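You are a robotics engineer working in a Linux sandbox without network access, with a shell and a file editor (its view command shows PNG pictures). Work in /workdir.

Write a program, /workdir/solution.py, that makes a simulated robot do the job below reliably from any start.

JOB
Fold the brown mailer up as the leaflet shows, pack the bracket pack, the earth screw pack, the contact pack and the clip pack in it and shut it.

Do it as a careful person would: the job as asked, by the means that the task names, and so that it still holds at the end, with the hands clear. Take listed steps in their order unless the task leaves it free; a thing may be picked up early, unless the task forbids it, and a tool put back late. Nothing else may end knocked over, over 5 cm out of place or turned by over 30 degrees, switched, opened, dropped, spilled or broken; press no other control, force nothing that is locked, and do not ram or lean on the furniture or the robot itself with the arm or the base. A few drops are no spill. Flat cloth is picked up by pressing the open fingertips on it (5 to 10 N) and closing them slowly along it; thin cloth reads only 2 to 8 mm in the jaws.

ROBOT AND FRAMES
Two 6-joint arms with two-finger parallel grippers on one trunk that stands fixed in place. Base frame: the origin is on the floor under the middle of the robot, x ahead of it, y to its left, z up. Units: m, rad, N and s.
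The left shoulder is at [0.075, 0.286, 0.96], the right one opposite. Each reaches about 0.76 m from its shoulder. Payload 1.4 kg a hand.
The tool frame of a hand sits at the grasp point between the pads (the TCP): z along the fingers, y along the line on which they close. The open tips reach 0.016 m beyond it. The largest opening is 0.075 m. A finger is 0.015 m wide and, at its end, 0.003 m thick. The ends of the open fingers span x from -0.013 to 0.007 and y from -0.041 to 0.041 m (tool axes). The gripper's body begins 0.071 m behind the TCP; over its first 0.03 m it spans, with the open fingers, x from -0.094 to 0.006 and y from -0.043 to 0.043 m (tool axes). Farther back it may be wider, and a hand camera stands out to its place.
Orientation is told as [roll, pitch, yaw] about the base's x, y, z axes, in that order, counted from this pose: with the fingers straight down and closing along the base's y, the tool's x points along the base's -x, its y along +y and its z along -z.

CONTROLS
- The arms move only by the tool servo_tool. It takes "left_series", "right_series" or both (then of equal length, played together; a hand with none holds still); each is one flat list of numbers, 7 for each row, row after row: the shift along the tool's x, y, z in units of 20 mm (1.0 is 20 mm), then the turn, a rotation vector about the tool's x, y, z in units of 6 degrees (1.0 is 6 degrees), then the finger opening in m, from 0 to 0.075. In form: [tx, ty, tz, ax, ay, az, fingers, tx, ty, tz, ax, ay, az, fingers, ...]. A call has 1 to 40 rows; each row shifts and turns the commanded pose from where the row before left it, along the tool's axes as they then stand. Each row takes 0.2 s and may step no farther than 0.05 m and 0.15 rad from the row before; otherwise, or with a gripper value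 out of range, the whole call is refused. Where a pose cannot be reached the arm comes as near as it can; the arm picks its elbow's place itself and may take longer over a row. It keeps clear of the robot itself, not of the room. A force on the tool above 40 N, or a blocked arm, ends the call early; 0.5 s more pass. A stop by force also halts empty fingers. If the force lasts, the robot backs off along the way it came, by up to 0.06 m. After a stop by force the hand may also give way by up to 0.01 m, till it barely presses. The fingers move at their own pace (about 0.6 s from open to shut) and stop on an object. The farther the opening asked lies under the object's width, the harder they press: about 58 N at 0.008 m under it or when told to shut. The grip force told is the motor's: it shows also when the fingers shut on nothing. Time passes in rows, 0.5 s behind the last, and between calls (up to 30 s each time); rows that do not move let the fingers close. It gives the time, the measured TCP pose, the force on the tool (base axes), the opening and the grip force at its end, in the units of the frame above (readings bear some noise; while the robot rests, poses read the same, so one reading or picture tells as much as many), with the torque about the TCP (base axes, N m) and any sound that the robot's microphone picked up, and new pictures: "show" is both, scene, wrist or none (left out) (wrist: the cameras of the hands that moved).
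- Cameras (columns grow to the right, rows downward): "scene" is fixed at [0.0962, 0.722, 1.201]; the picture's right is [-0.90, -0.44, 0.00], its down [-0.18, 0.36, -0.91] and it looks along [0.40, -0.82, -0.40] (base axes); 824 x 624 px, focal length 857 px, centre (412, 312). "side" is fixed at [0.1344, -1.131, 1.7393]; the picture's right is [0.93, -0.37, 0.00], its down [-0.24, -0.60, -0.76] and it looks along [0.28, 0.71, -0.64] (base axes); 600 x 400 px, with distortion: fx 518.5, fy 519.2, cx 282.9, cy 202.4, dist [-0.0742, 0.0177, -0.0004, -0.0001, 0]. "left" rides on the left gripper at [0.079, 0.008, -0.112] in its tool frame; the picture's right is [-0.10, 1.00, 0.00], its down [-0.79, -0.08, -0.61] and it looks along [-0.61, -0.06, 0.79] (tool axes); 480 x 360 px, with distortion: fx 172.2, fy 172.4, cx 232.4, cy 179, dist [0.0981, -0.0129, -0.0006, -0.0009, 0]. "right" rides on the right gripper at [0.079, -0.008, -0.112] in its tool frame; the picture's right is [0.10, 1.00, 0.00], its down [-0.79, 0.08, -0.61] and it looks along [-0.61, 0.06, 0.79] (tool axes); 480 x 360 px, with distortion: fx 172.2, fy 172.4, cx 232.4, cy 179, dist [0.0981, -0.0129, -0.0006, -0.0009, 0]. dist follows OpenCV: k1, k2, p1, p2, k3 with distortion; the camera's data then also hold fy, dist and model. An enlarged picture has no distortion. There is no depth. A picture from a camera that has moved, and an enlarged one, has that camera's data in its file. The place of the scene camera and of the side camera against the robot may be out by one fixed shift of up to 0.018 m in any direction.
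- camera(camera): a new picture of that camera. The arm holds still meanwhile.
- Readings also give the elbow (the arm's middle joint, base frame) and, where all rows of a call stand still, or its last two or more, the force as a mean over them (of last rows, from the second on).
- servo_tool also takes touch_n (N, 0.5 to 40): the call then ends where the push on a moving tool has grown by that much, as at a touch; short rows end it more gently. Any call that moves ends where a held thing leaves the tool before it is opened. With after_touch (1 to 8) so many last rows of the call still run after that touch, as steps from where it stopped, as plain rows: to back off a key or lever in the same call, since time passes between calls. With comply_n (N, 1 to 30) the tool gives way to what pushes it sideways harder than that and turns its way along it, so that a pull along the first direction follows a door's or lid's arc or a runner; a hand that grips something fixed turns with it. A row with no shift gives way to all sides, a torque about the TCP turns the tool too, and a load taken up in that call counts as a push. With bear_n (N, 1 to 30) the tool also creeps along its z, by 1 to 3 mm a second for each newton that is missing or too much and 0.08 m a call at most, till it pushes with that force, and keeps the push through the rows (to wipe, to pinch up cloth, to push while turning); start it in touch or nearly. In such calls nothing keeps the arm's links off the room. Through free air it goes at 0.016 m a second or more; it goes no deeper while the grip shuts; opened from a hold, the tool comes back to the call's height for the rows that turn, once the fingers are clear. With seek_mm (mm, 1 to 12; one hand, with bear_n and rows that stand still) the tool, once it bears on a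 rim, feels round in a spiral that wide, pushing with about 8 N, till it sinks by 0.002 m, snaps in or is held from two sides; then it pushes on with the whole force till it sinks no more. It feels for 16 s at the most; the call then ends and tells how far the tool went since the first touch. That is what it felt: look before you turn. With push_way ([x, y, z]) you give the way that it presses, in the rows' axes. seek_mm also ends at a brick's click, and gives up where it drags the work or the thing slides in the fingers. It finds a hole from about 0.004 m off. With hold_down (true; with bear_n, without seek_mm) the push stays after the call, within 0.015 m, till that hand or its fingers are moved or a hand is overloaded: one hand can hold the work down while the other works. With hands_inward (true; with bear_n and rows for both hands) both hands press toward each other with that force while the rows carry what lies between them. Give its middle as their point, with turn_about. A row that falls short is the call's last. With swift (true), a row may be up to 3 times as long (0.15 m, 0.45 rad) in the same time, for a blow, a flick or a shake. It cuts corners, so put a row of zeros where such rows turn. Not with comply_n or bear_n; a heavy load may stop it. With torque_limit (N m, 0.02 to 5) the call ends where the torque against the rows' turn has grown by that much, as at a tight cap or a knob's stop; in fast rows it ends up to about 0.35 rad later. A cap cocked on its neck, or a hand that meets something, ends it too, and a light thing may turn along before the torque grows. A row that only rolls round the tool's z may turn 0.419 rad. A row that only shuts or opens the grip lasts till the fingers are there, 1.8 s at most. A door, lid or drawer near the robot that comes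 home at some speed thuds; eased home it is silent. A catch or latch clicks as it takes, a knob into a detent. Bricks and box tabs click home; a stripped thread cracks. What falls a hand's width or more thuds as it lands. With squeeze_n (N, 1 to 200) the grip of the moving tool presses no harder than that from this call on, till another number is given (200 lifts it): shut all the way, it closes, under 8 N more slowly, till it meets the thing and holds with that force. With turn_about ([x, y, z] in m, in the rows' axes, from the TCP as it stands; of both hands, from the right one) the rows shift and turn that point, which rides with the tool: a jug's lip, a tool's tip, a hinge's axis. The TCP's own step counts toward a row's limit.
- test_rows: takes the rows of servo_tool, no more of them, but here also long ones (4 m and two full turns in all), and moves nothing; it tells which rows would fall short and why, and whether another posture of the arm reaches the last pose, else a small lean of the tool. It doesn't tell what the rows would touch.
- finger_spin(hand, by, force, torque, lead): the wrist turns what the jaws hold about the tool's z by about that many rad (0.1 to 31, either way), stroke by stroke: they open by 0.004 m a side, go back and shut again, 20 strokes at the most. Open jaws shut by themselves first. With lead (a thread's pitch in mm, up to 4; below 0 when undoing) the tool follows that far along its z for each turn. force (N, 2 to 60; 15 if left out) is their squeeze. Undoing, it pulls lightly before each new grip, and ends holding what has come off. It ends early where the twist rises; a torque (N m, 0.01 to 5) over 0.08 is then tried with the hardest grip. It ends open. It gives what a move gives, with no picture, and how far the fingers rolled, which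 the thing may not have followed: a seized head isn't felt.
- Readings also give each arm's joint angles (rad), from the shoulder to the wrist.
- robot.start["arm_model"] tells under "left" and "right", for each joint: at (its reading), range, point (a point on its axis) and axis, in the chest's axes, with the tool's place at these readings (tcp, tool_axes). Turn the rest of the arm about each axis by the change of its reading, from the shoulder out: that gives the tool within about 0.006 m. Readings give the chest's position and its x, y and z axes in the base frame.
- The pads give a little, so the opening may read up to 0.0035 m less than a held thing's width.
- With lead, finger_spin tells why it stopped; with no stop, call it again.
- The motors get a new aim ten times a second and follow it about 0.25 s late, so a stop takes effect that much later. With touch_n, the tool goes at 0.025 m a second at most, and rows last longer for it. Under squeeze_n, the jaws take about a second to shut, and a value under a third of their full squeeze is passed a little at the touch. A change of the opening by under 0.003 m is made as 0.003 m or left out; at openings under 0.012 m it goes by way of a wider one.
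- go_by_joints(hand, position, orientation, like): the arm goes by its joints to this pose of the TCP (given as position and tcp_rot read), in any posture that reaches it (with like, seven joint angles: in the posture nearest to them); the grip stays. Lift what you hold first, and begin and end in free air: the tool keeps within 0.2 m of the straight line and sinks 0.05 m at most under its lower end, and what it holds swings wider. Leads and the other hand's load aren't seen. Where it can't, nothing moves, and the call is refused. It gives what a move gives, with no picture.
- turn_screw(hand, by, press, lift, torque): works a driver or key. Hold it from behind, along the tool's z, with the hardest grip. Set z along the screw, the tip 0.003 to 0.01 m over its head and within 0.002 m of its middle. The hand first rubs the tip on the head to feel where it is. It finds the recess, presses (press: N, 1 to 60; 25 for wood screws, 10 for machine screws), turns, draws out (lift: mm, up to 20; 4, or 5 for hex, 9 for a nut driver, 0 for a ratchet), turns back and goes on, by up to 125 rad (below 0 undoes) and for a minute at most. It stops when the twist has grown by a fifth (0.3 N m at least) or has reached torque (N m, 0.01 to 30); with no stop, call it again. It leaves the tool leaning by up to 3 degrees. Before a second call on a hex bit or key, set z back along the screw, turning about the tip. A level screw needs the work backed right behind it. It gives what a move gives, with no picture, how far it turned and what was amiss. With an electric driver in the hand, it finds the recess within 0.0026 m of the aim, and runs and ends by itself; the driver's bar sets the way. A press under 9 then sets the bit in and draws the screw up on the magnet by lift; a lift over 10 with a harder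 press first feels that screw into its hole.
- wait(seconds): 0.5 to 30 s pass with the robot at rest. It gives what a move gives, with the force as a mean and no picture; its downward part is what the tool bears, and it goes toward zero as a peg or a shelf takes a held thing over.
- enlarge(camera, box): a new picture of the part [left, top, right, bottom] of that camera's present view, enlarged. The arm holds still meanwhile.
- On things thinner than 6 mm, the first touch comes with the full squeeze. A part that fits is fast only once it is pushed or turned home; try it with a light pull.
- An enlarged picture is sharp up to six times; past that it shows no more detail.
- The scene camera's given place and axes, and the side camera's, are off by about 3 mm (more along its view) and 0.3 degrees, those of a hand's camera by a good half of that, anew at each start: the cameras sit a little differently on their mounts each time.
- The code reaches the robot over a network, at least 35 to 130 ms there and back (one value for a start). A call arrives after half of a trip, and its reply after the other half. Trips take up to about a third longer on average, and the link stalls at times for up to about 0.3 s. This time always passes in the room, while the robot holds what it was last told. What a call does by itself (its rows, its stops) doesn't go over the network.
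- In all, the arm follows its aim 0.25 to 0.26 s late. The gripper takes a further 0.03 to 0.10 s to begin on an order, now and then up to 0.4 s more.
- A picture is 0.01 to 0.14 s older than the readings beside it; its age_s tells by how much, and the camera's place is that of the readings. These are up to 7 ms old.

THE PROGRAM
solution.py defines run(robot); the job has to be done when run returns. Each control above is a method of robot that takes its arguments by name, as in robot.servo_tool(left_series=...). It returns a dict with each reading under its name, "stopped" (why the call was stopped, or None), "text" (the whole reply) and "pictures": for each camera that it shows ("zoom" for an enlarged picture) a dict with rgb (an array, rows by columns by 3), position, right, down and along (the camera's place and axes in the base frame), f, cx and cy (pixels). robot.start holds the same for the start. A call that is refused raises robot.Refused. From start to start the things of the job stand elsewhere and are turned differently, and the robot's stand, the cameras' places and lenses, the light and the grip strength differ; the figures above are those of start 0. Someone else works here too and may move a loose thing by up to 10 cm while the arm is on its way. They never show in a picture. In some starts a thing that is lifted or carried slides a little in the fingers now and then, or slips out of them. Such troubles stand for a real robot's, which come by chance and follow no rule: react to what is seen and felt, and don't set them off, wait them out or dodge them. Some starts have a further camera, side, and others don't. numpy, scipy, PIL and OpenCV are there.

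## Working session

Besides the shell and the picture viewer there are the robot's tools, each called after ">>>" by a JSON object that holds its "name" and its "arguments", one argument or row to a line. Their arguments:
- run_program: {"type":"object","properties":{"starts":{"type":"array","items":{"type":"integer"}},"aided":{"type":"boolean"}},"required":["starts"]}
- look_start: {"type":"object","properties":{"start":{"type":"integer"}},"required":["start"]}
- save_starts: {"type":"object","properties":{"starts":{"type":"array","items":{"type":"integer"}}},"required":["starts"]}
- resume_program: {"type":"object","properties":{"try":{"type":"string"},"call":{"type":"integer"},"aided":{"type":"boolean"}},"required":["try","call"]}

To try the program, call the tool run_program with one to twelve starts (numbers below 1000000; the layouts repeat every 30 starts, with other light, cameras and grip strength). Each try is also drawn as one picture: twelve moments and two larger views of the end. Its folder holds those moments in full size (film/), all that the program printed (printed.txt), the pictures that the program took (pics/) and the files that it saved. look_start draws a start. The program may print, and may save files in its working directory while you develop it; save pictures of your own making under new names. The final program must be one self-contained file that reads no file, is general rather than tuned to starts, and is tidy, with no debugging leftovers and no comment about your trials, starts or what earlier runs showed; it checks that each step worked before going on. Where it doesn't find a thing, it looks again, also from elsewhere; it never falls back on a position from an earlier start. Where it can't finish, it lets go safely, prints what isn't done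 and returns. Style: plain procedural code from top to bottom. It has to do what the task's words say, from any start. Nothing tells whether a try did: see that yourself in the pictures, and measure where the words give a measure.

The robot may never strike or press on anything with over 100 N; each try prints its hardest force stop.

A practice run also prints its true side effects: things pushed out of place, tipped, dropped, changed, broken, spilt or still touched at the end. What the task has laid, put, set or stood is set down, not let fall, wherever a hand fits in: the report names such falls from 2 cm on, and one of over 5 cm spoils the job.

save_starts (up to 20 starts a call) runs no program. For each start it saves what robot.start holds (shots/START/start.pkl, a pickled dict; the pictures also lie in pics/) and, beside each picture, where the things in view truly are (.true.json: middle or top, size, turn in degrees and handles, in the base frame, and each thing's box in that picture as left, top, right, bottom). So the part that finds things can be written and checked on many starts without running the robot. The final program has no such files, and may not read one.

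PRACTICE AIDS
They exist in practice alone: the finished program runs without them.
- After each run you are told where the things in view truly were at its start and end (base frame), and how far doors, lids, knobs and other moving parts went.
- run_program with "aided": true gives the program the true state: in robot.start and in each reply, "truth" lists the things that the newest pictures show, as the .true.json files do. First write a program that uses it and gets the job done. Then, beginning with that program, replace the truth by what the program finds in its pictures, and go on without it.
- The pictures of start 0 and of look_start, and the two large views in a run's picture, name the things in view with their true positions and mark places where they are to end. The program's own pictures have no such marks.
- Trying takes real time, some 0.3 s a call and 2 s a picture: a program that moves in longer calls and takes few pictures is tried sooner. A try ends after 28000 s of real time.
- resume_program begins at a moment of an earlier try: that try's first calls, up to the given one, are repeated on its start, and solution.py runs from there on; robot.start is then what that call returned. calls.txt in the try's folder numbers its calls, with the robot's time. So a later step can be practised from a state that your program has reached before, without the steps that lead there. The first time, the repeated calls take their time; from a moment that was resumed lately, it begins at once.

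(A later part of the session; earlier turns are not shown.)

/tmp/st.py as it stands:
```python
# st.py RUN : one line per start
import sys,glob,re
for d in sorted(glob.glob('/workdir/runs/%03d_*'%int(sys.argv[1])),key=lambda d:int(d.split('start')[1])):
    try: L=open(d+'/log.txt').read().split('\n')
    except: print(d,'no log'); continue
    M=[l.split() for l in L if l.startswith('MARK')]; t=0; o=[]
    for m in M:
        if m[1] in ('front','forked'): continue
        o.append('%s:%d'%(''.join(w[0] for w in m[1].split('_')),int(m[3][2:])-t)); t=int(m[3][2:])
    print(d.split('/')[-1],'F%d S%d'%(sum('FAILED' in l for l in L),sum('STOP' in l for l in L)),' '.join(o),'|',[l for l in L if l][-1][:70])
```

```bash
cd /workdir; python /tmp/st.py 58; grep -h 'packed' runs/058_start{15,37,22}/log.txt | cut -c1-150
```

```text
058_start15 F4 S4 s:54 p:97 ffw:203 fbw:107 fre:75 fle:94 fls:55 frs:69 ft:54 pa:130 fw:124 sm:58 | The mailer is folded, packed and shut.
058_start22 F2 S3 s:54 p:61 ffw:154 fbw:109 fre:75 fle:96 fls:54 frs:67 ft:54 | Stopped: the earth screw pack is not seen. Not done: packing, folding 
058_start28 F10 S3 s:61 p:201 ffw:129 fbw:109 fre:76 fle:100 fls:64 frs:70 ft:60 pa:149 fw:181 sm:153 | The mailer is folded, packed and shut.
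058_start31 F7 S4 s:55 p:91 ffw:163 fbw:196 fre:75 fle:96 fls:65 frs:66 ft:56 pa:165 fw:124 sm:145 | The mailer is folded, packed and shut.
058_start35 F5 S2 s:54 p:77 ffw:162 fbw:111 fre:75 fle:95 fls:59 frs:61 ft:54 pa:138 fw:209 sm:151 | The mailer is folded, packed and shut.
058_start36 F5 S3 s:55 p:80 ffw:159 fbw:107 fre:75 fle:97 fls:62 frs:70 ft:55 pa:166 | Stopped: the left lid wing does not stay in. Not done: folding the win
058_start37 F8 S3 s:55 p:59 ffw:125 fbw:113 fre:74 fle:96 fls:62 frs:65 ft:57 pa:202 fw:100 sm:60 | The mailer is folded, packed and shut.
058_start38 F5 S3 s:59 p:104 ffw:197 fbw:107 fre:74 fle:97 fls:60 frs:68 ft:54 pa:155 fw:100 sm:60 | The mailer is folded, packed and shut.
058_start40 F6 S2 s:56 p:36 ffw:168 fbw:112 fre:77 fle:98 fls:61 frs:69 ft:56 pa:154 fw:181 sm:61 | The mailer is folded, packed and shut.
058_start42 F4 S1 s:56 p:88 ffw:191 fbw:109 fre:78 fle:97 fls:53 frs:67 ft:57 pa:143 fw:178 sm:60 | The mailer is folded, packed and shut.
058_start43 F6 S1 s:59 p:133 ffw:192 fbw:115 fre:76 fle:98 fls:63 frs:62 ft:57 pa:145 fw:177 sm:59 | The mailer is folded, packed and shut.
058_start44 F6 S4 s:54 p:76 ffw:129 fbw:111 fre:73 fle:99 fls:63 frs:66 ft:55 pa:173 fw:124 sm:59 | The mailer is folded, packed and shut.
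  packed bracket pack False (array([-174.,  466.,   12.]), 'yaw 90', 0)
  packed bracket pack False (array([-113.,  442.,   12.]), 'yaw 90', 0)
  packed bracket pack True (array([34., -8., 15.]), 'yaw -90', 0)
  packed bracket pack True (array([34., -8., 15.]), 'yaw -90', 0)
  packed earth screw pack False (array([ -6., 346.,   9.]), 'yaw 59', 0)
  packed earth screw pack True (array([-20.,  45.,  12.]), 'yaw 0', 0)
  packed earth screw pack True (array([-20.,  45.,  12.]), 'yaw 0', 0)
  packed contact pack False (array([ -21., -340.,   10.]), 'yaw -4', 0)
  packed contact pack True (array([-21., -10.,  13.]), 'yaw -1', 0)
  packed contact pack True (array([-21., -10.,  13.]), 'yaw -1', 0)
  packed clip pack True (array([-119., -413.,    9.]), 'yaw 41', 0)
The mailer is folded, packed and shut.
  packed bracket pack False (array([-42., 469.,  12.]), 'yaw -5', 0)
  packed bracket pack True (array([33.,  1., 15.]), 'yaw -90', 0)
  packed bracket pack True (array([33.,  1., 15.]), 'yaw -90', 0)
  packed earth screw pack False (array([ -9., 350.,   9.]), 'yaw -37', 0)
  packed earth screw pack False (array([ 17., 124.,   9.]), 'yaw -1', 0)
  packed earth screw pack False (array([ 17., 123.,   9.]), 'yaw -1', 0)
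  packed earth screw pack False (array([103., 411.,   9.]), 'yaw -20', 0)
  packed earth screw pack True (array([-11.,  56.,  12.]), 'yaw 1', 0)
  packed earth screw pack True (array([-11.,  56.,  12.]), 'yaw 1', 0)
  packed contact pack False (array([ -60., -301.,   10.]), 'yaw -71', 0)
  packed contact pack True (array([-20.,  -2.,  13.]), 'yaw 0', 0)
  packed contact pack True (array([-20.,  -2.,  13.]), 'yaw 0', 0)
  packed clip pack True (array([  45., -293.,    9.]), 'yaw 16', 0)
The mailer is folded, packed and shut.
  packed bracket pack False (array([ 82., 418.,  12.]), 'yaw -57', 0)
  packed bracket pack True (array([34., -2., 15.]), 'yaw 89', 0)
  packed bracket pack True (array([34., -2., 15.]), 'yaw 89', 0)
  packed earth screw pack False (array([  8., 338.,   9.]), 'yaw -6', 0)
  packed earth screw pack False (array([-21.,  49.,  12.]), 'yaw -0', 0)
```

```bash
cd /workdir && for s in 35 36; do echo == $s; sed -n '/MARK pack_all/,$p' runs/058_start$s/log.txt | grep -v '^follow' | sed -E 's/ [lr](iwa|owa|wto|fea|bea)=[0-9\/]+//g' | cut -c1-190; done
```

```text
== 35
MARK pack_all 493 t=886 | 417 -4 0 a3 t0
 look#69 l OK 0.73 1 moved [-0.4  0.7 -0.4] err [-1. -0. -0.]
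grip l [-19.9  99.7  34. ] e [0 0 0] w8.7 bwa=89 fwa=89 li=-12 | 416 -3 0 a3 t0 
 look#70 r OK 0.81 2 moved [-1.8 -2.2  0.9] err [-0.  2. -0.]
behind r [ 98.4 135.4 131.2] e [ 0 -1 -1] w75.0 bwa=89 fwa=89 | 401 22 1 a-15 t0  TIGHT r3:0.56
36 r [ 50.2 129.  133.3] e [-3 -3 -6] w74.8 fwa=89 rlwi=20 | 401 22 2 a-16 t1 
78 r [ 46.4 104.5 143.3] e [ 6 -4  0] w74.8 fwa=89 rlwi=49 | 402 22 4 a-15 t2 
120 r [ 66.5  73.  148. ] e [17 -2  5] w49.2 fwa=89 li=2 rlwi=26 | 404 23 2 a-14 t1 
162 r [ 72.4  57.1 140.4] e [ 8 -3  2] w18.0 fwa=89 rlwi=26 tfl=51 | 403 24 2 a-14 t1 
pinch r [ 74.6  55.3 141. ] e [ 8 -2  3] w15.0 fwa=89 rlwi=26 tfl=51 | 403 24 2 a-14 t1 
open r [ 52.2  72.4 141.9] e [7 0 0] w43.8 fwa=89 li=11 rlwi=22 | 401 23 1 a-16 t0 
open r [ 45.   97.5 143.6] e [ 5 -1  0] w71.2 fwa=89 rlwi=22 | 399 23 1 a-17 t0 
done r [ 40.2 153.1 142.1] e [-2 -1 -3] w75.0 bwa=91 fwa=89 rlwi=22 | 399 23 1 a-17 t0  TIGHT r3:0.54
 look#71 r OK 0.78 6 moved [ 3.5 -3.3 -1.2] err [0. 3. 0.] bwa=87/91 li=7/2 tfl=49/? rlwi=22/22
behind r [ 61.4 138.  137.8] e [1 0 1] w75.0 bwa=91 fwa=89 rlwi=22 | 400 23 1 a-16 t0  TIGHT r3:0.52
58 r [ 16.6 115.9 129.8] e [-5 -1 -3] w74.9 fwa=90 rlwi=61 | 400 23 1 a-16 t0  TIGHT r3:0.45
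94 r [ 19.9  89.7 134.4] e [0 0 0] w69.0 fwa=90 rlwi=96 | 400 23 1 a-16 t1  TIGHT r3:0.46
130 r [ 39.6  67.9 137.4] e [ 7 -2  1] w42.1 fwa=90 li=-6 rlwi=129 tfl=51 | 401 24 1 a-16 t0  TIGHT r3:0.53
166 r [ 45.9  56.  134.7] e [ 0 -3 -2] w16.5 fwa=90 li=5 rlwi=162 tfl=51 | 402 24 1 a-15 t0 
pinch r [ 51.1  54.5 134.8] e [ 1 -2 -1] w10.1 fwa=90 li=5 rlwi=172 tfl=51 | 402 24 1 a-15 t0 
open r [ 24.6  70.4 132.8] e [-1 -1 -2] w41.3 fwa=90 li=3 rlwi=123 | 402 24 1 a-15 t0  TIGHT r3:0.57
open r [ 16.8  99.3 130.3] e [-3 -2 -4] w70.8 fwa=90 rlwi=96 | 402 24 1 a-15 t0  TIGHT r3:0.50
done r [ 18.5 154.  132.3] e [-2 -1 -3] w74.8 fwa=90 rlwi=96 | 402 24 1 a-15 t0  TIGHT r3:0.36
 look#72 r OK 0.77 2 moved [-6.2  0.8  0.2] err [0. 3. 1.] li=5/1 tfl=49/? rlwi=97/96
 look#73 r OK 0.68 2 moved [ 0.7 -0.1  0. ] err [0. 1. 0.] li=4/-1 tfl=49/46
grip r [-18.7 100.4  35.6] e [1 0 1] w8.9 bwa=89 fwa=88 li=7 rlwi=87 tfl=46 | 412 22 0 a-12 t0  TIGHT r3:0.41
 look#74 l OK 0.71 5 moved [-7.8  2.3  0.7] err [-2. -3. -0.] rlwi=97/86
behind l [ 79.  134.9 139.2] e [0 2 2] w74.9 fwa=88 rlwi=86 | 449 -27 1 a4 t0 
36 l [ 38.7 129.1 129.3] e [ 3  3 -4] w74.7 fwa=88 llwi=40 rlwi=87 | 448 -28 0 a5 t0 
78 l [ 21.1 101.1 132.1] e [ 0  0 -3] w74.9 fwa=88 llwi=84 rlwi=87 | 448 -28 1 a5 t0 
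120 l [ 33.4  74.4 136.1] e [ 3  3 -1] w49.3 fwa=88 llwi=126 li=8 rlwi=87 | 448 -28 1 a5 t0 
162 l [ 44.3  57.1 136.1] e [0 3 0] w23.0 fwa=88 llwi=154 li=8 tfl=46 | 449 -28 1 a5 t0 
pinch l [ 55.5  56.2 137.1] e [5 3 1] w11.8 fwa=88 llwi=169 li=8 tfl=45 | 449 -28 1 a5 t0 
open l [ 23.8  69.9 132.4] e [-2 -3 -3] w44.3 fwa=88 llwi=123 li=8 | 449 -28 0 a5 t0 
open l [ 20.2  96.2 133.1] e [-1 -1 -3] w71.4 fwa=88 llwi=94 rlwi=87 | 449 -28 0 a5 t0 
done l [ 21.5 152.2 133.3] e [-2  0 -3] w75.0 fwa=88 llwi=94 rlwi=87 | 449 -28 0 a5 t0 
 look#75 l OK 0.75 5 moved [-7.2  0.4 -0.6] err [-3. -2. -1.] li=8/8 tfl=46/? llwi=79/94 rlwi=96/87
behind l [ 18.1 115.7 131.5] e [-3  1 -3] w75.0 fwa=88 llwi=94 rlwi=87 | 449 -28 0 a5 t0 
97 l [ 14.7  84.8 133.9] e [-4 -3  0] w66.0 fwa=88 llwi=102 li=9 | 449 -28 0 a5 t0 
121 l [ 29.2  70.  138.3] e [ 2 -2  3] w48.2 fwa=88 llwi=131 li=9 rlwi=87 | 449 -28 0 a5 t0 
145 l [ 37.8  60.5 139. ] e [2 1 3] w30.7 fwa=88 llwi=151 li=9 tfl=45 | 449 -28 0 a5 t0 
169 l [ 46.8  53.6 136.7] e [0 1 1] w13.1 fwa=88 llwi=168 li=9 tfl=45 | 449 -28 0 a5 t0 
pinch l [ 49.3  53.3 136.9] e [1 1 1] w10.3 fwa=88 llwi=171 li=9 tfl=45 | 449 -28 0 a5 t0 
open l [ 20.6  68.8 130.2] e [-3 -1 -4] w41.1 fwa=88 llwi=125 li=9 | 449 -28 0 a5 t0 
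open l [ 16.4  95.9 131.9] e [-1 -1 -1] w71.3 fwa=88 llwi=100 rlwi=87 | 449 -28 0 a5 t0 
done l [ 22.3 157.8 134.1] e [6 2 2] w75.0 fwa=88 llwi=100 rlwi=87 | 449 -28 0 a5 t0 
 look#76 l OK 0.81 1 moved [-1.4 -0.1 -0.1] err [-2. -2. -1.] li=8/9 tfl=46/? llwi=79/100 rlwi=95/87
behind l [ 20.3 115.2 131.8] e [-1  1 -1] w75.0 fwa=88 llwi=100 rlwi=87 | 449 -28 0 a5 t0 
97 l [ 16.8  82.9 136.4] e [-1 -5  3] w66.0 fwa=88 llwi=106 li=9 rlwi=87 | 449 -28 0 a5 t0 
121 l [ 28.6  68.1 139.3] e [ 2 -3  4] w48.0 fwa=88 llwi=134 li=9 tfl=45 | 450 -28 0 a5 t0 
145 l [ 35.8  59.6 137.8] e [1 0 2] w30.2 fwa=88 llwi=151 li=9 tfl=45 | 450 -28 0 a5 t0 
169 l [ 48.5  52.9 136. ] e [0 0 0] w9.8 fwa=88 llwi=172 li=10 tfl=45 | 449 -28 1 a5 t0 
pinch l [ 49.1  52.6 136.4] e [-1  1  0] w8.4 fwa=88 llwi=172 li=10 tfl=41 | 449 -28 1 a5 t0 
open l [ 19.4  69.9 128.7] e [-3 -1 -5] w43.1 fwa=88 llwi=123 li=10 | 449 -28 0 a5 t0 
open l [ 15.7  96.3 130.1] e [-2 -1 -3] w70.9 fwa=88 llwi=102 rlwi=87 | 450 -28 0 a5 t0 
done l [ 24.  158.3 135.2] e [8 3 4] w75.0 fwa=88 llwi=102 rlwi=87 | 450 -28 0 a5 t0 
 look#77 l OK 0.74 1 moved [-0.6 -0.1  0. ] err [-3. -2. -1.] li=8/10 tfl=43/? llwi=79/102 rlwi=95/87
behind l [ 19.3 114.9 133. ] e [-1  0 -1] w75.0 fwa=88 llwi=102 rlwi=87 | 450 -28 0 a5 t0 
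103 l [ 17.9  80.2 135.4] e [-1 -3  1] w62.9 fwa=88 llwi=110 li=10 rlwi=86 | 450 -28 0 a5 t0 
127 l [ 32.6  66.5 138.5] e [ 4 -2  4] w45.1 fwa=88 llwi=141 li=10 tfl=41 | 450 -28 0 a5 t0 
151 l [ 32.6  58.1 133.3] e [-2  0 -1] w27.3 fwa=88 llwi=148 li=10 tfl=41 | 450 -28 0 a5 t0 
175 l [ 49.3  51.8 135.8] e [-1  0  0] w8.7 fwa=88 llwi=172 li=10 tfl=39 | 450 -28 1 a5 t0 
pinch l [ 49.6  51.6 135.8] e [-1  0  0] w8.5 fwa=88 llwi=172 li=10 tfl=39 | 450 -28 1 a5 t0 
open l [ 21.5  69.1 129. ] e [-2 -1 -5] w41.1 fwa=88 llwi=126 li=10 | 450 -28 0 a5 t0 
open l [ 16.1  96.1 129.6] e [-2 -1 -3] w71.1 fwa=88 llwi=103 rlwi=86 | 450 -28 0 a5 t0 
done l [ 18.5 156.6 130.3] e [ 3  1 -2] w75.0 fwa=88 llwi=103 rlwi=86 | 450 -28 0 a5 t0 
 look#78 l OK 0.73 1 moved [-0.3  0.4  0.1] err [-2. -2. -1.] li=8/10 tfl=42/? llwi=106/103 rlwi=94/86
MARK fold_wings 595 t=1095 fwa=89 llwi=103 li=2 rlwi=94 tfl=40 | 459 -26 0 a6 t0
 look#79 r OK 0.85 3 moved [-12.4   0.9  -0.2] err [-2. -3. -1.] li=8/2
pressed r [ -7.3 103.   60.5] e [-2  0 -5] w10.7 bwa=89 fwa=89 li=2 rlwi=94 tfl=40 | 459 -26 0 a6 t0 
 look#80 l OK 0.79 2 moved [ 1.  -2.4 -0.3] err [-2. -0. -1.] li=8/2
astride l [ 72.5  45.5 180.4] e [-3 -1  0] w75.0 fwa=89 llwi=103 li=2 rlwi=94 tfl=40 | 459 -26 0 a6 t0 
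lowered l [ -9.   49.1 152.2] e [ 0 -1 -1] w75.0 llwi=103 li=34 rlwi=94 tfl=55 | 457 -25 0 a7 t0 
in l [-18.2  47.6 108.6] e [0 0 0] w46.9 llwi=103 li=54 rlwi=94 tfl=115 | 465 -24 0 a3 t0  STOP stopped in row 2 (left hand): the held thing left the tool; the commanded pose is now the meas
open l [-50.1  58.9  78.4] e [ -7   8 -15] w68.5 llwi=103 rlwi=94 tfl=65 | 466 -24 0 a2 t0 
down l [-32.8  50.6  80.3] e [14  0  0] w68.4 llwi=103 rlwi=94 | 466 -24 0 a2 t0 
press l [-31.8  50.6  76.8] e [15  0 -3] w68.4 llwi=103 rlwi=94 | 466 -24 0 a2 t0 
free l [-37.9 125.6 149.4] e [ 6  0 -1] w68.4 llwi=103 li=51 rlwi=94 | 466 -24 0 a2 t0 
 resync l True [-2.  0. -1.]
 look#81 l OK 0.77 4 moved [-14.5  -5.8  -0. ] err [-4.  0.  1.] fwa=88/91 bwa=87/91 li=55/51 tfl=53/56
 resync r True [ 6.  2. -0.]
 look#82 r OK 0.86 1 moved [5.  1.7 0.2] err [-4. -3. -1.] fwa=88/91 bwa=87/91 li=55/51
pressed r [ -6.2 103.2  60.3] e [-1  0 -5] w10.0 bwa=91 fwa=91 li=51 rlwi=94 tfl=56 | 466 -24 0 a2 t0 
 look#83 l OK 0.77 1 moved [ 0.9 -1.7  0.1] err [-2. -0.  0.] fwa=88/91 bwa=87/91 li=55/51
pinch l [-51.4  58.5 157.5] e [10 -3 24] w2.7 llwi=103 li=57 rlwi=94 tfl=2 | 469 -25 0 a1 t0  TIGHT l3:0.38
25 l [ 62.5  56.  212.1] e [-7 -6  3] w2.5 fwa=91 llwi=103 li=-3 rlwi=94 tfl=46 | 469 -25 0 a1 t0  TIGHT l3:0.44
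55 l [ 96.6  55.3 209.5] e [-6 -7  6] w2.5 fwa=91 llwi=103 li=-17 rlwi=94 tfl=48 | 469 -25 0 a1 t0 
85 l [109.5  56.5 192.1] e [-6 -5  8] w2.4 fwa=91 llwi=103 li=-29 rlwi=94 tfl=77 | 469 -25 0 a1 t0 
112 l [116.9  55.8 171.8] e [-5 -6  9] w2.4 fwa=91 llwi=103 li=-37 rlwi=94 tfl=105 | 469 -25 0 a1 t0 
done l [ 38.9 218.9 224.3] e [-1 -1  2] w35.4 bwa=89 fwa=91 llwi=103 li=-5 rlwi=94 | 469 -25 0 a1 t0 
 look#84 l OK 0.83 8 moved [-7.6 -0.9 -0.2] err [-2. -1. -1.] li=-4/-5 tfl=49/?
astride l [ 93.1  43.6 167.4] e [ -3  -2 -10] w75.0 fwa=91 llwi=103 li=-5 rlwi=94 tfl=48 | 469 -24 0 a1 t0  TIGHT l5:0.16
lowered l [-15.   48.9 144.8] e [-4 -2 -7] w75.0 llwi=103 li=41 rlwi=94 tfl=48 | 469 -24 0 a1 t0 
in l [-26.5  51.2  90.9] e [3 0 2] w47.2 llwi=103 rlwi=94 tfl=114 | 473 -24 0 a-1 t0 
open l [-41.9  52.2  87.3] e [ 1  1 -6] w68.3 llwi=103 rlwi=94 tfl=101 | 473 -24 0 a-1 t0 
down l [-33.2  50.8  82.2] e [14  0  2] w68.2 llwi=103 rlwi=94 | 473 -24 0 a-1 t0 
press l [-33.8  51.6  80. ] e [13  0  0] w68.2 llwi=103 rlwi=94 | 473 -24 0 a-1 t0 
free l [-40.8 126.7 147.5] e [ 3  1 -3] w68.2 llwi=103 li=83 rlwi=94 tfl=96 | 473 -24 0 a-1 t0 
 look#85 l OK 0.88 2 moved [-5.3 -4.1  0.4] err [-4.  0. -0.] bwa=87/91 li=86/83 tfl=79/96
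MARK shut_mailer 689 t=1246 llwi=103 rlwi=94 | 473 -24 0 a-1 t0
The mailer is folded, packed and shut.
== 36
MARK pack_all 504 t=926 | 421 -4 0 a3 t0
 look#71 l OK 0.77 1 moved [ 0.3  0.2 -0.6] err [-6.  1. -0.]
grip l [-20.3  99.   34.5] e [ 0 -1  0] w8.6 bwa=89 fwa=89 li=-14 | 420 -4 1 a3 t0 
 look#72 r OK 0.80 2 moved [-4.3 -1.7  0.7] err [-4.  3.  0.]
behind r [102.  135.8 131. ] e [ 2 -1  1] w74.9 bwa=89 fwa=89 | 406 20 0 a-15 t0  TIGHT r3:0.58
36 r [ 53.7 129.6 131.9] e [-2 -3 -8] w74.9 fwa=89 rlwi=19 | 405 20 2 a-16 t1 
78 r [ 51.6 105.6 142.9] e [ 8 -6 -1] w74.9 fwa=89 rlwi=41 | 407 21 3 a-15 t2 
120 r [ 69.2  73.1 149.4] e [17 -2  6] w49.4 fwa=89 rlwi=25 | 408 21 2 a-15 t1 
162 r [ 74.9  56.7 141.6] e [ 8 -3  3] w18.5 fwa=89 rlwi=25 tfl=53 | 408 21 2 a-15 t1 
pinch r [ 79.1  54.7 141.6] e [ 8 -1  4] w12.2 fwa=89 li=-2 rlwi=24 tfl=53 | 408 21 2 a-15 t1 
open r [ 54.   72.4 141.7] e [ 6  0 -1] w43.9 fwa=89 li=12 rlwi=19 | 407 21 1 a-15 t0 
open r [ 49.1  95.7 145. ] e [6 1 1] w71.8 fwa=89 rlwi=18 | 406 21 1 a-16 t0 
done r [ 43.5 152.4 142.3] e [-2 -1 -3] w74.6 bwa=91 fwa=89 rlwi=18 | 406 21 1 a-16 t0  TIGHT r3:0.59
 look#73 r OK 0.75 6 moved [ 0.7 -2.6 -1.5] err [-4.  5.  0.] bwa=87/91 li=8/3 tfl=50/? rlwi=19/18
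behind r [ 65.7 137.5 139.8] e [ 3 -1  3] w74.6 bwa=91 fwa=89 rlwi=18 | 406 21 1 a-15 t0  TIGHT r3:0.56
55 r [ 16.7 119.2 126.9] e [-6 -3 -6] w74.6 fwa=90 rlwi=54 | 406 21 2 a-15 t1  TIGHT r3:0.48
97 r [ 22.7  88.6 135.3] e [ 2 -2  1] w65.8 fwa=90 rlwi=97 | 406 21 2 a-15 t1  TIGHT r3:0.49
133 r [ 40.7  65.9 140. ] e [ 8 -2  4] w42.0 fwa=90 li=-6 rlwi=131 tfl=52 | 407 21 3 a-15 t1  TIGHT r3:0.57
169 r [ 47.   54.7 137.5] e [ 1 -2  2] w18.0 fwa=90 li=4 rlwi=163 tfl=52 | 408 22 2 a-15 t1 
pinch r [ 50.7  53.9 137.7] e [ 1 -1  2] w9.4 fwa=90 li=6 rlwi=172 tfl=52 | 408 22 2 a-15 t1 
open r [ 24.1  70.7 131. ] e [-1 -1 -4] w41.5 fwa=90 li=3 rlwi=123 | 408 22 1 a-15 t0 
open r [ 17.8  98.  131.3] e [-1 -1 -3] w71.8 fwa=90 rlwi=97 | 408 22 1 a-15 t0  TIGHT r3:0.54
done r [ 17.  154.5 131.4] e [-3 -2 -3] w74.6 fwa=90 rlwi=97 | 408 22 1 a-15 t0  TIGHT r3:0.39
 look#74 r OK 0.76 4 moved [-6.   0.7 -0.1] err [-3.  4.  2.] bwa=87/90 li=5/2 tfl=50/? rlwi=99/97
 look#75 r OK 0.66 3 moved [0.4 1.6 0.1] err [-4.  2.  1.] bwa=87/90 li=5/-1 tfl=51/47
grip r [-17.3 100.4  35.7] e [3 0 1] w8.9 bwa=89 fwa=88 li=7 rlwi=87 tfl=47 | 421 17 0 a-13 t0  TIGHT r3:0.44
 look#76 l OK 0.73 5 moved [-12.3   3.6   0.4] err [-5. -1. -0.] rlwi=99/86
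behind l [ 81.6 134.9 139.6] e [1 2 2] w74.6 fwa=88 rlwi=86 | 451 -32 0 a3 t0 
36 l [ 37.4 128.3 128.3] e [ 1  2 -6] w74.4 fwa=88 llwi=40 rlwi=87 | 451 -33 0 a4 t0 
78 l [ 22.9 102.2 131. ] e [ 1  1 -4] w74.6 fwa=88 llwi=80 rlwi=87 | 451 -33 1 a4 t0 
120 l [ 34.2  75.  136.3] e [ 4  3 -1] w50.4 fwa=88 llwi=124 li=8 | 452 -33 1 a3 t0 
162 l [ 51.5  56.8 137. ] e [3 3 1] w15.6 fwa=89 llwi=163 li=8 tfl=47 | 453 -33 0 a3 t0 
pinch l [ 54.6  56.2 137.3] e [4 3 1] w12.7 fwa=89 llwi=168 li=8 tfl=47 | 453 -33 0 a3 t0 
open l [ 25.2  72.9 132.7] e [-2  0 -3] w44.2 fwa=89 llwi=120 li=8 | 453 -33 0 a3 t0 
open l [ 22.7  97.6 134.1] e [ 0  0 -2] w70.8 fwa=89 llwi=94 rlwi=86 | 453 -33 0 a3 t0 
done l [ 24.5 156.5 132.4] e [ 0  5 -4] w74.9 fwa=89 llwi=94 rlwi=86 | 453 -33 0 a3 t0 
 look#77 l OK 0.77 4 moved [-10.4   0.2  -0.1] err [-5. -1. -1.] li=9/8 tfl=46/? llwi=78/94 rlwi=98/86
behind l [ 19.6 114.8 133.9] e [-1  0  0] w74.9 fwa=89 llwi=94 rlwi=86 | 453 -33 0 a3 t0 
96 l [ 15.7  83.1 135.5] e [-2 -5  2] w67.4 fwa=89 llwi=106 li=8 rlwi=86 | 453 -33 0 a3 t0 
120 l [ 28.1  70.5 137.1] e [ 2 -1  2] w49.4 fwa=89 llwi=132 li=8 rlwi=86 | 453 -33 1 a3 t0 
144 l [ 35.7  60.3 137.4] e [1 0 2] w31.7 fwa=89 llwi=152 li=8 tfl=47 | 454 -33 1 a3 t0 
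168 l [ 47.3  53.6 136.7] e [0 1 1] w11.5 fwa=89 llwi=171 li=8 tfl=47 | 454 -33 0 a3 t0 
pinch l [ 47.   52.5 136.4] e [-1  0  0] w10.3 fwa=89 llwi=171 li=9 tfl=44 | 454 -33 1 a3 t0 
open l [ 21.4  69.8 128.7] e [-2  0 -5] w41.8 fwa=89 llwi=126 li=9 | 454 -33 0 a3 t0 
open l [ 17.5  97.9 129.1] e [-1  1 -4] w71.3 fwa=89 llwi=100 rlwi=86 | 454 -33 0 a3 t0 
done l [ 19.5 157.4 130.7] e [ 3  1 -1] w74.9 fwa=89 llwi=100 rlwi=86 | 454 -33 0 a3 t0 
 look#78 l OK 0.75 2 moved [-1.7 -0.2 -0.2] err [-4. -1. -1.] li=10/9 tfl=44/? llwi=78/100 rlwi=98/86
behind l [ 19.2 116.  131.3] e [-1  1 -2] w74.9 fwa=89 llwi=100 rlwi=86 | 454 -33 0 a3 t0 
96 l [ 14.1  83.5 135.2] e [-2 -5  3] w69.1 fwa=89 llwi=106 li=9 rlwi=86 | 455 -33 0 a3 t0 
120 l [ 28.4  69.6 137.8] e [ 3 -2  4] w48.5 fwa=89 llwi=136 li=9 rlwi=86 | 455 -33 1 a3 t0 
144 l [ 36.7  59.3 137.9] e [ 2 -1  3] w30.7 fwa=89 llwi=155 li=9 tfl=44 | 455 -33 1 a3 t0 
168 l [ 45.1  53.2 134.7] e [ 0  1 -1] w13.2 fwa=89 llwi=170 li=9 tfl=44 | 455 -33 0 a3 t0 
pinch l [ 47.   52.5 135.1] e [-2  1 -1] w8.6 fwa=89 llwi=172 li=10 tfl=44 | 455 -33 1 a3 t0 
open l [ 19.3  70.8 127.1] e [-3  0 -6] w43.2 fwa=89 llwi=124 li=10 | 455 -33 0 a3 t0 
open l [ 17.   96.8 129.5] e [ 0  0 -2] w71.0 fwa=89 llwi=102 rlwi=86 | 455 -33 0 a3 t0 
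done l [ 18.7 158.1 130.2] e [ 3  2 -1] w74.9 fwa=89 llwi=102 rlwi=86 | 455 -33 0 a3 t0 
 look#79 l OK 0.76 1 moved [-0.8 -0.1  0.1] err [-5. -1. -1.] li=11/10 tfl=43/? llwi=78/102 rlwi=98/86
behind l [ 15.4 115.4 129.8] e [-3  0 -2] w74.9 fwa=89 llwi=102 rlwi=86 | 455 -33 0 a3 t0 
102 l [ 17.3  80.  136. ] e [ 0 -4  4] w63.1 fwa=89 llwi=112 li=10 rlwi=86 | 455 -33 0 a3 t0 
126 l [ 30.2  67.  138.3] e [ 4 -2  5] w45.8 fwa=89 llwi=142 li=10 rlwi=86 | 455 -33 1 a3 t0 
150 l [ 31.1  56.8 134.3] e [-1 -1  1] w28.1 fwa=89 llwi=151 li=10 tfl=44 | 455 -33 1 a3 t0 
174 l [ 45.8  51.  134.8] e [-2 -1 -1] w9.1 fwa=89 llwi=172 li=10 tfl=39 | 456 -33 1 a3 t0 
pinch l [ 46.1  50.9 134.9] e [-2 -1  0] w8.9 fwa=89 llwi=172 li=10 tfl=39 | 456 -33 1 a3 t0 
open l [ 21.   69.7 127. ] e [-1  0 -5] w41.0 fwa=89 llwi=127 li=10 | 456 -33 1 a3 t0 
open l [ 18.7  96.9 127. ] e [ 2  0 -4] w71.3 fwa=89 llwi=103 rlwi=86 | 456 -33 0 a3 t0 
done l [ 18.6 160.9 126.9] e [ 4  5 -3] w74.9 fwa=89 llwi=103 rlwi=86 | 456 -33 0 a3 t0 
 look#80 l OK 0.74 2 moved [-0.8  0.4 -0. ] err [-5. -1. -1.] li=11/10 tfl=41/? llwi=78/103 rlwi=98/86
Stopped: the left lid wing does not stay in. Not done: folding the wings, shutting the lid
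```

```bash
cd /workdir && cat > /tmp/lg.sh <<'EOF'
#!/bin/bash
# lg.sh RUN_START from to
sed -n "/MARK $2/,/MARK $3/p" /workdir/runs/${1/_/_start}/log.txt | sed -E 's/ [lr](iwa|owa|wto|fea|bea)=[0-9\/]+//g; s/ +/ /g; s/ fwa=(88|89|90)//; s/ bwa=(88|89|90)//; s/; the commanded.*//' | cut -c1-170
EOF
chmod +x /tmp/lg.sh; for s in 28 31; do echo == $s; /tmp/lg.sh 058_$s fold_wings xx | head -32; done; grep -h packed runs/058_start35/log.txt | tail -4
```

```text
== 28
MARK fold_wings 606 t=1200 llwi=103 li=-12 rlwi=93 tfl=47 | 422 -33 0 a0 t0
 look#86 r OK 0.75 0 moved [ 0.6 0.6 -0.1] err [ 4. 1. -0.]
pressed r [ -6.6 103.9 60.5] e [-2 -1 -5] w9.3 li=-12 rlwi=93 tfl=47 | 422 -33 0 a0 t0 
 look#87 l OK 0.81 1 moved [-1.1 -1. 0.1] err [ 5. 2. -0.]
astride l [107.2 44.7 174.4] e [-2 -1 2] w74.7 llwi=103 li=-12 rlwi=93 tfl=47 | 422 -33 0 a0 t0 
lowered l [-10.2 48.4 152.2] e [ 0 -2 0] w74.7 llwi=103 li=34 rlwi=93 tfl=56 | 422 -33 0 a0 t0 
follow 1.4 l [-22. 49.1 139.6] e [-9 -2 -4] w69.8 llwi=103 li=43 rlwi=93 tfl=60 | 422 -33 0 a0 t0 
follow 2.5 l [-21.8 51.1 138.4] e [-9 0 -5] w69.8 llwi=103 li=44 rlwi=93 tfl=61 | 422 -33 0 a0 t0 
follow 3.5 l [-21. 51.9 138.2] e [-8 1 -5] w69.8 llwi=103 li=44 rlwi=93 tfl=62 | 422 -33 0 a0 t0 
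follow 3.2 l [-15.3 51.7 139.4] e [-3 1 3] w61.1 llwi=103 li=41 rlwi=93 tfl=82 | 422 -33 0 a0 t0 
follow 3.4 l [-13.6 51.7 136.6] e [-1 1 1] w61.1 llwi=103 li=42 rlwi=93 tfl=88 | 422 -33 0 a0 t0 
follow 4.3 l [-16.7 52.6 129.3] e [-5 2 0] w52.7 llwi=103 li=46 rlwi=93 tfl=100 | 422 -33 0 a0 t0 
follow 4.4 l [-10.6 51.8 128.9] e [1 1 0] w52.7 llwi=103 li=45 rlwi=93 tfl=111 | 422 -33 0 a0 t0 
follow 4.7 l [-11.6 49.9 125.5] e [ 0 -1 2] w47.4 llwi=103 li=44 rlwi=93 tfl=115 | 423 -33 0 a0 t0 
follow 5.3 l [-17.9 49.7 116.5] e [ 0 -1 3] w47.4 llwi=103 li=50 rlwi=93 tfl=115 | 423 -33 0 a0 t0 
follow 5.6 l [-22.1 49.6 108.2] e [ 0 -1 2] w47.4 llwi=103 li=56 rlwi=93 tfl=115 | 423 -33 0 a-1 t0 
follow 5.4 l [-25.7 49.8 98.5] e [ 1 -1 1] w47.7 llwi=103 li=62 rlwi=93 tfl=115 | 423 -33 0 a-1 t0 
follow 4.4 l [-27.8 49.9 90.2] e [ 1 -1 1] w47.7 llwi=103 rlwi=93 tfl=115 | 423 -33 0 a-1 t0 TIGHT l3:0.55
in l [-27.8 49.9 90.2] e [ 1 -1 1] w47.7 llwi=103 rlwi=93 tfl=115 | 423 -33 0 a-1 t0 
open l [-48.6 55.2 83.5] e [ -6 4 -11] w68.2 llwi=103 rlwi=93 tfl=67 | 424 -33 0 a-1 t0 
down l [-33.9 49.7 80.7] e [13 -2 1] w67.9 llwi=103 rlwi=93 | 424 -33 0 a-1 t0 
press l [-30.9 50.4 77.1] e [16 -1 -3] w67.9 llwi=103 rlwi=93 | 424 -33 0 a-1 t0 
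free l [-39.6 124.9 149.7] e [ 4 -1 0] w67.9 llwi=103 li=50 rlwi=93 | 424 -33 0 a-1 t0 
 resync l True [ 0. 2. -1.]
 look#88 l OK 0.81 1 moved [ 1.4 -2.1 -0.4] err [2. 4. 1.] bwa=87/91 li=54/50 tfl=53/55 llwi=81/103
 resync r True [ 6. 1. -0.]
 look#89 r OK 0.87 2 moved [5.1 4.3 0.4] err [ 0. -1. -0.] bwa=87/91 li=54/50
pressed r [ -7. 103.4 60.2] e [-2 0 -5] w9.3 bwa=91 li=50 rlwi=93 tfl=55 | 424 -33 0 a-1 t0 STOP stopped in row 8 (right hand): the held thing left the tool
 look#90 l OK 0.77 2 moved [-1. -3.8 0.1] err [3. 3. 0.] bwa=87/91 li=54/50
pinch l [-51.9 59.2 154.8] e [ 9 -3 20] w2.8 llwi=103 li=59 rlwi=93 | 429 -34 0 a-3 t0 TIGHT l3:0.29
25 l [ 62.6 54.8 213.1] e [-7 -7 4] w2.5 llwi=103 li=-3 rlwi=93 tfl=45 | 429 -34 0 a-3 t0 TIGHT l3:0.35
55 l [ 95.7 53.3 211.4] e [-7 -9 8] w2.5 llwi=103 li=-16 rlwi=93 tfl=47 | 429 -34 0 a-3 t0 
== 31
MARK fold_wings 633 t=1152 llwi=100 li=-13 rlwi=94 tfl=52 | 413 -33 0 a0 t0
 look#83 r OK 0.82 6 moved [-0.6 0.3 0.1] err [11. -1. -0.] li=-9/-13
pressed r [ -5. 102.1 66. ] e [0 1 1] w8.3 li=-13 rlwi=94 tfl=52 | 413 -33 0 a0 t0 TIGHT l4:0.12
 look#84 l OK 0.79 1 moved [ 1.6 -1.2 -0.1] err [ 9. 0. -1.] li=-9/-13
astride l [103.9 44.3 173.1] e [-4 -1 1] w74.5 llwi=100 li=-13 rlwi=94 tfl=52 | 413 -33 0 a0 t0 
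lowered l [-10.5 49.2 148. ] e [ 0 -1 -4] w74.7 llwi=100 li=36 rlwi=94 tfl=57 | 413 -32 0 a0 t0 
follow 1.7 l [-20.2 49.1 138.1] e [-8 -2 -6] w68.9 llwi=100 li=43 rlwi=94 tfl=60 | 412 -32 0 a0 t0 
follow 3.1 l [-20.2 51. 136.8] e [-8 0 -7] w68.9 llwi=100 li=43 rlwi=94 tfl=63 | 412 -32 0 a0 t0 
follow 4.1 l [-18.5 51.8 138.2] e [-6 1 -5] w68.9 llwi=100 li=42 rlwi=94 tfl=64 | 412 -32 0 a0 t0 
follow 3.7 l [-14. 51.5 138.2] e [-3 1 2] w60.3 llwi=100 li=40 rlwi=94 tfl=84 | 412 -32 0 a0 t0 
follow 3.3 l [-15. 52. 131.] e [-5 1 1] w52.0 llwi=100 li=44 rlwi=94 tfl=98 | 413 -32 0 a0 t0 
follow 3.5 l [-12.5 51.7 131. ] e [-2 1 1] w52.0 llwi=100 li=43 rlwi=94 tfl=102 | 413 -32 0 a0 t0 
follow 4.2 l [-13.8 51.3 124.1] e [-3 0 0] w46.6 llwi=100 li=47 rlwi=94 tfl=113 | 413 -32 0 a0 t0 
follow 4.3 l [-17.7 50.3 114. ] e [ 0 -1 0] w46.6 llwi=100 li=52 rlwi=94 tfl=115 | 413 -32 0 a0 t0 
follow 5.1 l [-21.1 50.2 109. ] e [ 0 -1 3] w46.6 llwi=100 li=57 rlwi=94 tfl=115 | 413 -32 0 a0 t0 
follow 5.0 l [-24.3 50.1 99.2] e [ 1 -1 2] w46.4 llwi=100 li=63 rlwi=94 tfl=115 | 413 -32 0 a0 t0 
follow 4.3 l [-27. 50.6 90.5] e [1 0 1] w46.4 llwi=100 rlwi=94 tfl=115 | 413 -32 0 a0 t0 TIGHT l3:0.59
in l [-27. 50.6 90.5] e [1 0 1] w46.4 llwi=100 rlwi=94 tfl=115 | 413 -32 0 a0 t0 
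open l [-45.1 54.6 83.3] e [ -3 4 -12] w68.9 llwi=100 rlwi=94 tfl=66 | 413 -32 0 a0 t0 
down l [-34.8 51.5 79.6] e [12 0 -1] w68.8 llwi=100 rlwi=94 | 413 -32 0 a0 t0 
press l [-28.7 50.9 75.7] e [17 0 -5] w68.8 llwi=100 rlwi=94 | 413 -32 0 a0 t0 
free l [-37.8 123.8 147.8] e [ 5 -2 -3] w68.9 llwi=100 li=50 rlwi=94 | 413 -32 0 a0 t0 
 look#85 l OK 0.86 1 moved [ 5.3 -0.2 -0.1] err [7. 1. 0.] bwa=87/91 li=55/50 tfl=53/56
 look#86 r OK 0.85 1 moved [5.1 1.6 0.2] err [ 8. -3. -1.] bwa=87/91 li=55/50
pressed r [ -8.4 102.4 61.8] e [-3 0 -3] w9.2 bwa=91 li=50 rlwi=94 tfl=56 | 413 -32 0 a0 t0 TIGHT l4:0.12
 look#87 l OK 0.79 1 moved [ 4.1 -1.2 -0.2] err [8. 0. 0.] bwa=87/91 li=54/50
pinch l [-47.8 59.5 160.4] e [12 -2 25] w11.9 llwi=100 li=42 rlwi=94 tfl=44 | 413 -32 1 a0 t0 TIGHT l3:0.31
25 l [ 67.6 59.5 216.3] e [-3 -2 7] w2.3 llwi=100 li=-10 rlwi=94 tfl=53 | 414 -33 0 a0 t0 TIGHT l3:0.37
55 l [103.8 59. 211.3] e [ 0 -3 8] w2.3 llwi=100 li=-24 rlwi=94 tfl=56 | 414 -33 0 a-1 t0 
85 l [112. 59.2 190.7] e [-5 -3 7] w2.3 llwi=100 li=-36 rlwi=94 tfl=84 | 414 -33 0 a-1 t0 
112 l [116. 59.5 170.3] e [-7 -2 8] w2.5 llwi=100 li=-40 rlwi=94 tfl=107 | 414 -33 0 a-1 t0 
done l [ 41.8 217. 223.4] e [ 2 -3 1] w35.5 llwi=100 li=-5 rlwi=94 | 414 -33 0 a-1 t0 
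  packed clip pack False (array([  74., -402.,    9.]), 'yaw -0', 0)
  packed clip pack True (array([-19., -52.,  12.]), 'yaw 1', 0)
  packed clip pack True (array([-19., -52.,  12.]), 'yaw 1', 0)
The mailer is folded, packed and shut.
```

```bash
cd /workdir && for s in 15 28 31 37 38 40 42 43 44; do echo == $s; /tmp/lg.sh 058_$s pack_all fold_wings | grep -E '^(pinch|grip|MARK| look.*lwi)' | sed -E 's/\[[^]]*\]//g; s/TIGHT.*//; s/moved +err//; s/ e //'; done
```

```text
== 15
MARK pack_all 521 t=938 | 423 -10 0 a3 t0
grip l  w8.8 li=-13 | 422 -8 0 a2 t0 
pinch r  w12.2 li=-12 rlwi=162 tfl=52 | 402 23 3 a-14 t1 
 look#75 r OK 0.75 4   li=-11/-12 tfl=52/? rlwi=91/90
 look#76 r OK 0.68 3   rlwi=90/90
grip r  w8.8 li=-12 rlwi=90 | 398 25 0 a-14 t0 
pinch l  w11.7 llwi=154 li=-12 | 430 -45 3 a-3 t2 STOP stopped in row 4 (left hand): the held thing left the tool
 look#78 l OK 0.76 5   li=-9/-11 tfl=53/? llwi=82/80
pinch l  w9.9 llwi=170 li=-10 tfl=52 | 430 -48 1 a-3 t0 
 look#79 l OK 0.81 1   li=-9/-12 tfl=51/? llwi=100/97
MARK fold_wings 585 t=1062 llwi=97 li=-12 rlwi=90 tfl=52 | 430 -48 0 a-3 t0
== 28
MARK pack_all 519 t=1019 | 420 -2 0 a3 t0
grip l  w8.7 li=-11 | 420 -3 1 a3 t0 
pinch r  w13.3 li=-8 rlwi=166 tfl=51 | 403 22 1 a-14 t0 
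 look#79 r OK 0.76 5   li=-8/-10 tfl=50/? rlwi=94/93
grip r  w8.7 li=-10 rlwi=93 | 403 22 0 a-14 t0 
pinch l  w13.6 llwi=165 li=-8 tfl=51 | 422 -33 0 a0 t0 
 look#82 l OK 0.78 1   li=-8/-10 tfl=51/? llwi=82/93
pinch l  w9.6 llwi=172 li=-9 tfl=51 | 422 -33 0 a0 t0 
 look#83 l OK 0.76 1   li=-10/-11 tfl=52/? llwi=81/101
pinch l  w8.7 llwi=172 li=-10 tfl=49 | 422 -33 1 a0 t0 
 look#84 l OK 0.75 2   li=-10/-12 tfl=49/? llwi=81/103
pinch l  w8.4 llwi=172 li=-11 tfl=47 | 422 -33 0 a0 t0 
 look#85 l OK 0.76 1   li=-10/-12 tfl=48/? llwi=80/103
MARK fold_wings 606 t=1200 llwi=103 li=-12 rlwi=93 tfl=47 | 422 -33 0 a0 t0
== 31
MARK pack_all 571 t=1028 | 405 0 0 a4 t0
grip l  w8.8 li=-13 | 405 0 0 a4 t0 
pinch r  w12.4 li=-12 rlwi=168 tfl=52 | 396 25 1 a-14 t0 
 look#78 r OK 0.76 2   bwa=87/90 li=-10/-13 tfl=52/? rlwi=95/94
grip r  w8.8 li=-13 rlwi=94 | 396 24 0 a-14 t0 
pinch l  w13.0 llwi=166 li=-11 tfl=52 | 415 -31 0 a1 t0 
 look#81 l OK 0.79 1   li=-11/-13 tfl=52/? llwi=83/93
pinch l  w10.1 llwi=172 li=-11 tfl=52 | 415 -32 0 a0 t0 
 look#82 l OK 0.77 0   li=-10/-13 tfl=52/? llwi=104/101
MARK fold_wings 633 t=1152 llwi=100 li=-13 rlwi=94 tfl=52 | 413 -33 0 a0 t0
== 37
MARK pack_all 506 t=908 li=-12 tfl=53 | 446 -85 0 a13 t0
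grip l  w8.5 li=-12 | 446 -84 1 a13 t0 
pinch r  w12.5 li=-13 rlwi=167 tfl=52 | 403 24 2 a-16 t1 
 look#71 r OK 0.74 1   li=-13/? tfl=52/? rlwi=95/93
grip r  w9.0 li=-13 rlwi=93 | 401 24 0 a-16 t0 
pinch l  w11.8 llwi=164 li=-12 | 430 -37 3 a-1 t1 
 look#74 l OK 0.75 2   li=-11/-12 tfl=52/? llwi=89/91
MARK fold_wings 556 t=1008 llwi=91 li=-12 rlwi=93 tfl=52 | 429 -38 0 a-1 t0
== 38
MARK pack_all 532 t=975 | 423 -7 0 a2 t0
grip l  w8.9 li=-11 | 423 -7 0 a1 t0 
pinch r  w13.3 li=-10 rlwi=164 tfl=51 | 405 22 2 a-14 t1 
 look#75 r OK 0.74 3   li=-11/-11 tfl=52/? rlwi=93/91
grip r  w8.9 li=-11 rlwi=91 | 403 26 0 a-13 t0 
pinch l  w13.0 llwi=164 li=-10 tfl=51 | 430 -38 1 a-1 t0 
 look#78 l OK 0.76 2   li=-9/-11 tfl=51/? llwi=94/92
MARK fold_wings 583 t=1075 llwi=92 li=-11 rlwi=91 tfl=51 | 430 -38 0 a-2 t0
== 40
MARK pack_all 473 t=887 | 415 -4 0 a5 t0
grip l  w8.7 li=-14 | 415 -5 0 a5 t0 
pinch r  w12.7 li=-14 rlwi=167 tfl=52 | 401 20 2 a-16 t1 
 look#70 r OK 0.76 1   li=-14/-15 tfl=52/? rlwi=92/94
 look#71 r OK 0.74 2   rlwi=93/94
grip r  w8.7 li=-15 rlwi=94 | 400 21 1 a-16 t0 
pinch l  w12.7 llwi=163 li=-13 | 426 -40 4 a-1 t2 
 look#73 l OK 0.76 3   li=-13/-13 tfl=52/? llwi=83/91
pinch l  w10.2 llwi=171 li=-14 tfl=52 | 425 -42 1 a-1 t0 
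 look#74 l OK 0.76 1   li=-14/-15 tfl=52/? llwi=80/100
pinch l  w8.4 llwi=172 li=-14 tfl=41 | 424 -43 1 a-1 t0 
 look#75 l OK 0.79 2   li=-15/-15 tfl=43/? llwi=81/102
pinch l  w8.4 llwi=172 li=-15 tfl=35 | 424 -43 1 a-1 t0 
 look#76 l OK 0.79 1   li=-15/-15 tfl=43/? llwi=80/103
MARK fold_wings 559 t=1068 llwi=103 li=-15 rlwi=94 tfl=40 | 424 -43 0 a-1 t0
== 42
MARK pack_all 509 t=939 | 415 2 0 a5 t0
grip l  w8.6 li=-9 | 415 2 1 a5 t0 
pinch r  w13.4 li=-9 rlwi=164 tfl=51 | 400 35 2 a-12 t1 
 look#71 r OK 0.73 3   li=-9/-10 tfl=49/? rlwi=93/92
grip r  w8.9 li=-10 rlwi=89 | 397 36 0 a-12 t0 
 look#73 l OK 0.82 1   rlwi=92/89
pinch l  w13.2 llwi=166 li=-9 tfl=50 | 425 -24 1 a1 t0 
 look#74 l OK 0.72 2   li=-10/-10 tfl=52/? llwi=83/93 rlwi=92/88
pinch l  w9.8 llwi=172 li=-11 tfl=40 | 426 -25 1 a1 t0 
 look#75 l OK 0.70 2   li=-12/-11 tfl=44/? llwi=81/100 rlwi=91/88
pinch l  w8.9 llwi=172 li=-13 tfl=36 | 426 -25 1 a0 t0 
 look#76 l OK 0.70 1   li=-13/-12 tfl=43/? llwi=82/103 rlwi=91/88
pinch l  w8.4 llwi=172 li=-14 tfl=36 | 426 -25 1 a0 t0 
 look#77 l OK 0.71 1   li=-13/-12 tfl=42/? llwi=81/103
MARK fold_wings 595 t=1117 llwi=103 li=-12 rlwi=88 tfl=39 | 427 -25 0 a0 t0
== 43
MARK pack_all 527 t=1000 | 421 6 0 a4 t0
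grip l  w8.6 li=-12 | 421 6 1 a4 t0 
pinch r  w12.5 li=-11 rlwi=168 tfl=52 | 405 26 3 a-13 t1 
 look#79 r OK 0.74 4   bwa=87/90 li=-11/-12 tfl=52/? rlwi=94/94
grip r  w8.6 li=-12 rlwi=94 | 405 27 0 a-13 t0 
pinch l  w12.9 llwi=167 li=-11 tfl=52 | 429 -29 0 a0 t0 
 look#82 l OK 0.73 3   li=-10/-12 tfl=52/? llwi=82/94
pinch l  w9.9 llwi=172 li=-11 tfl=48 | 429 -29 1 a0 t0 
 look#83 l OK 0.74 1   li=-10/-13 tfl=49/? llwi=81/101
pinch l  w8.6 llwi=172 li=-12 tfl=46 | 430 -29 0 a0 t0 
 look#84 l OK 0.73 2   li=-11/-13 tfl=48/? llwi=81/103
pinch l  w8.3 llwi=172 li=-12 tfl=45 | 430 -29 0 a0 t0 
 look#85 l OK 0.72 1   li=-12/-14 tfl=47/? llwi=81/103
MARK fold_wings 613 t=1177 llwi=103 li=-14 rlwi=94 tfl=45 | 430 -29 0 a0 t0
== 44
MARK pack_all 504 t=899 | 424 1 0 a3 t0
grip l  w8.7 li=-10 | 424 1 0 a3 t0 
pinch r  w12.5 li=-10 rlwi=166 tfl=50 | 408 28 2 a-13 t1 
 look#73 r OK 0.73 4   li=-9/-11 tfl=50/? rlwi=94/92
grip r  w9.0 li=-11 rlwi=92 | 408 28 0 a-13 t0 
pinch l  w13.3 llwi=149 li=-9 | 430 -39 3 a-2 t2 STOP stopped in row 8 (left hand): the held thing left the tool
 look#76 l OK 0.75 3   li=-8/-10 tfl=51/? llwi=82/81
pinch l  w10.1 llwi=171 li=-9 tfl=50 | 430 -42 0 a-2 t0 
 look#77 l OK 0.76 1   li=-9/-10 tfl=51/? llwi=101/98
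MARK fold_wings 568 t=1023 llwi=98 li=-10 rlwi=92 tfl=50 | 428 -44 0 a-2 t0
```

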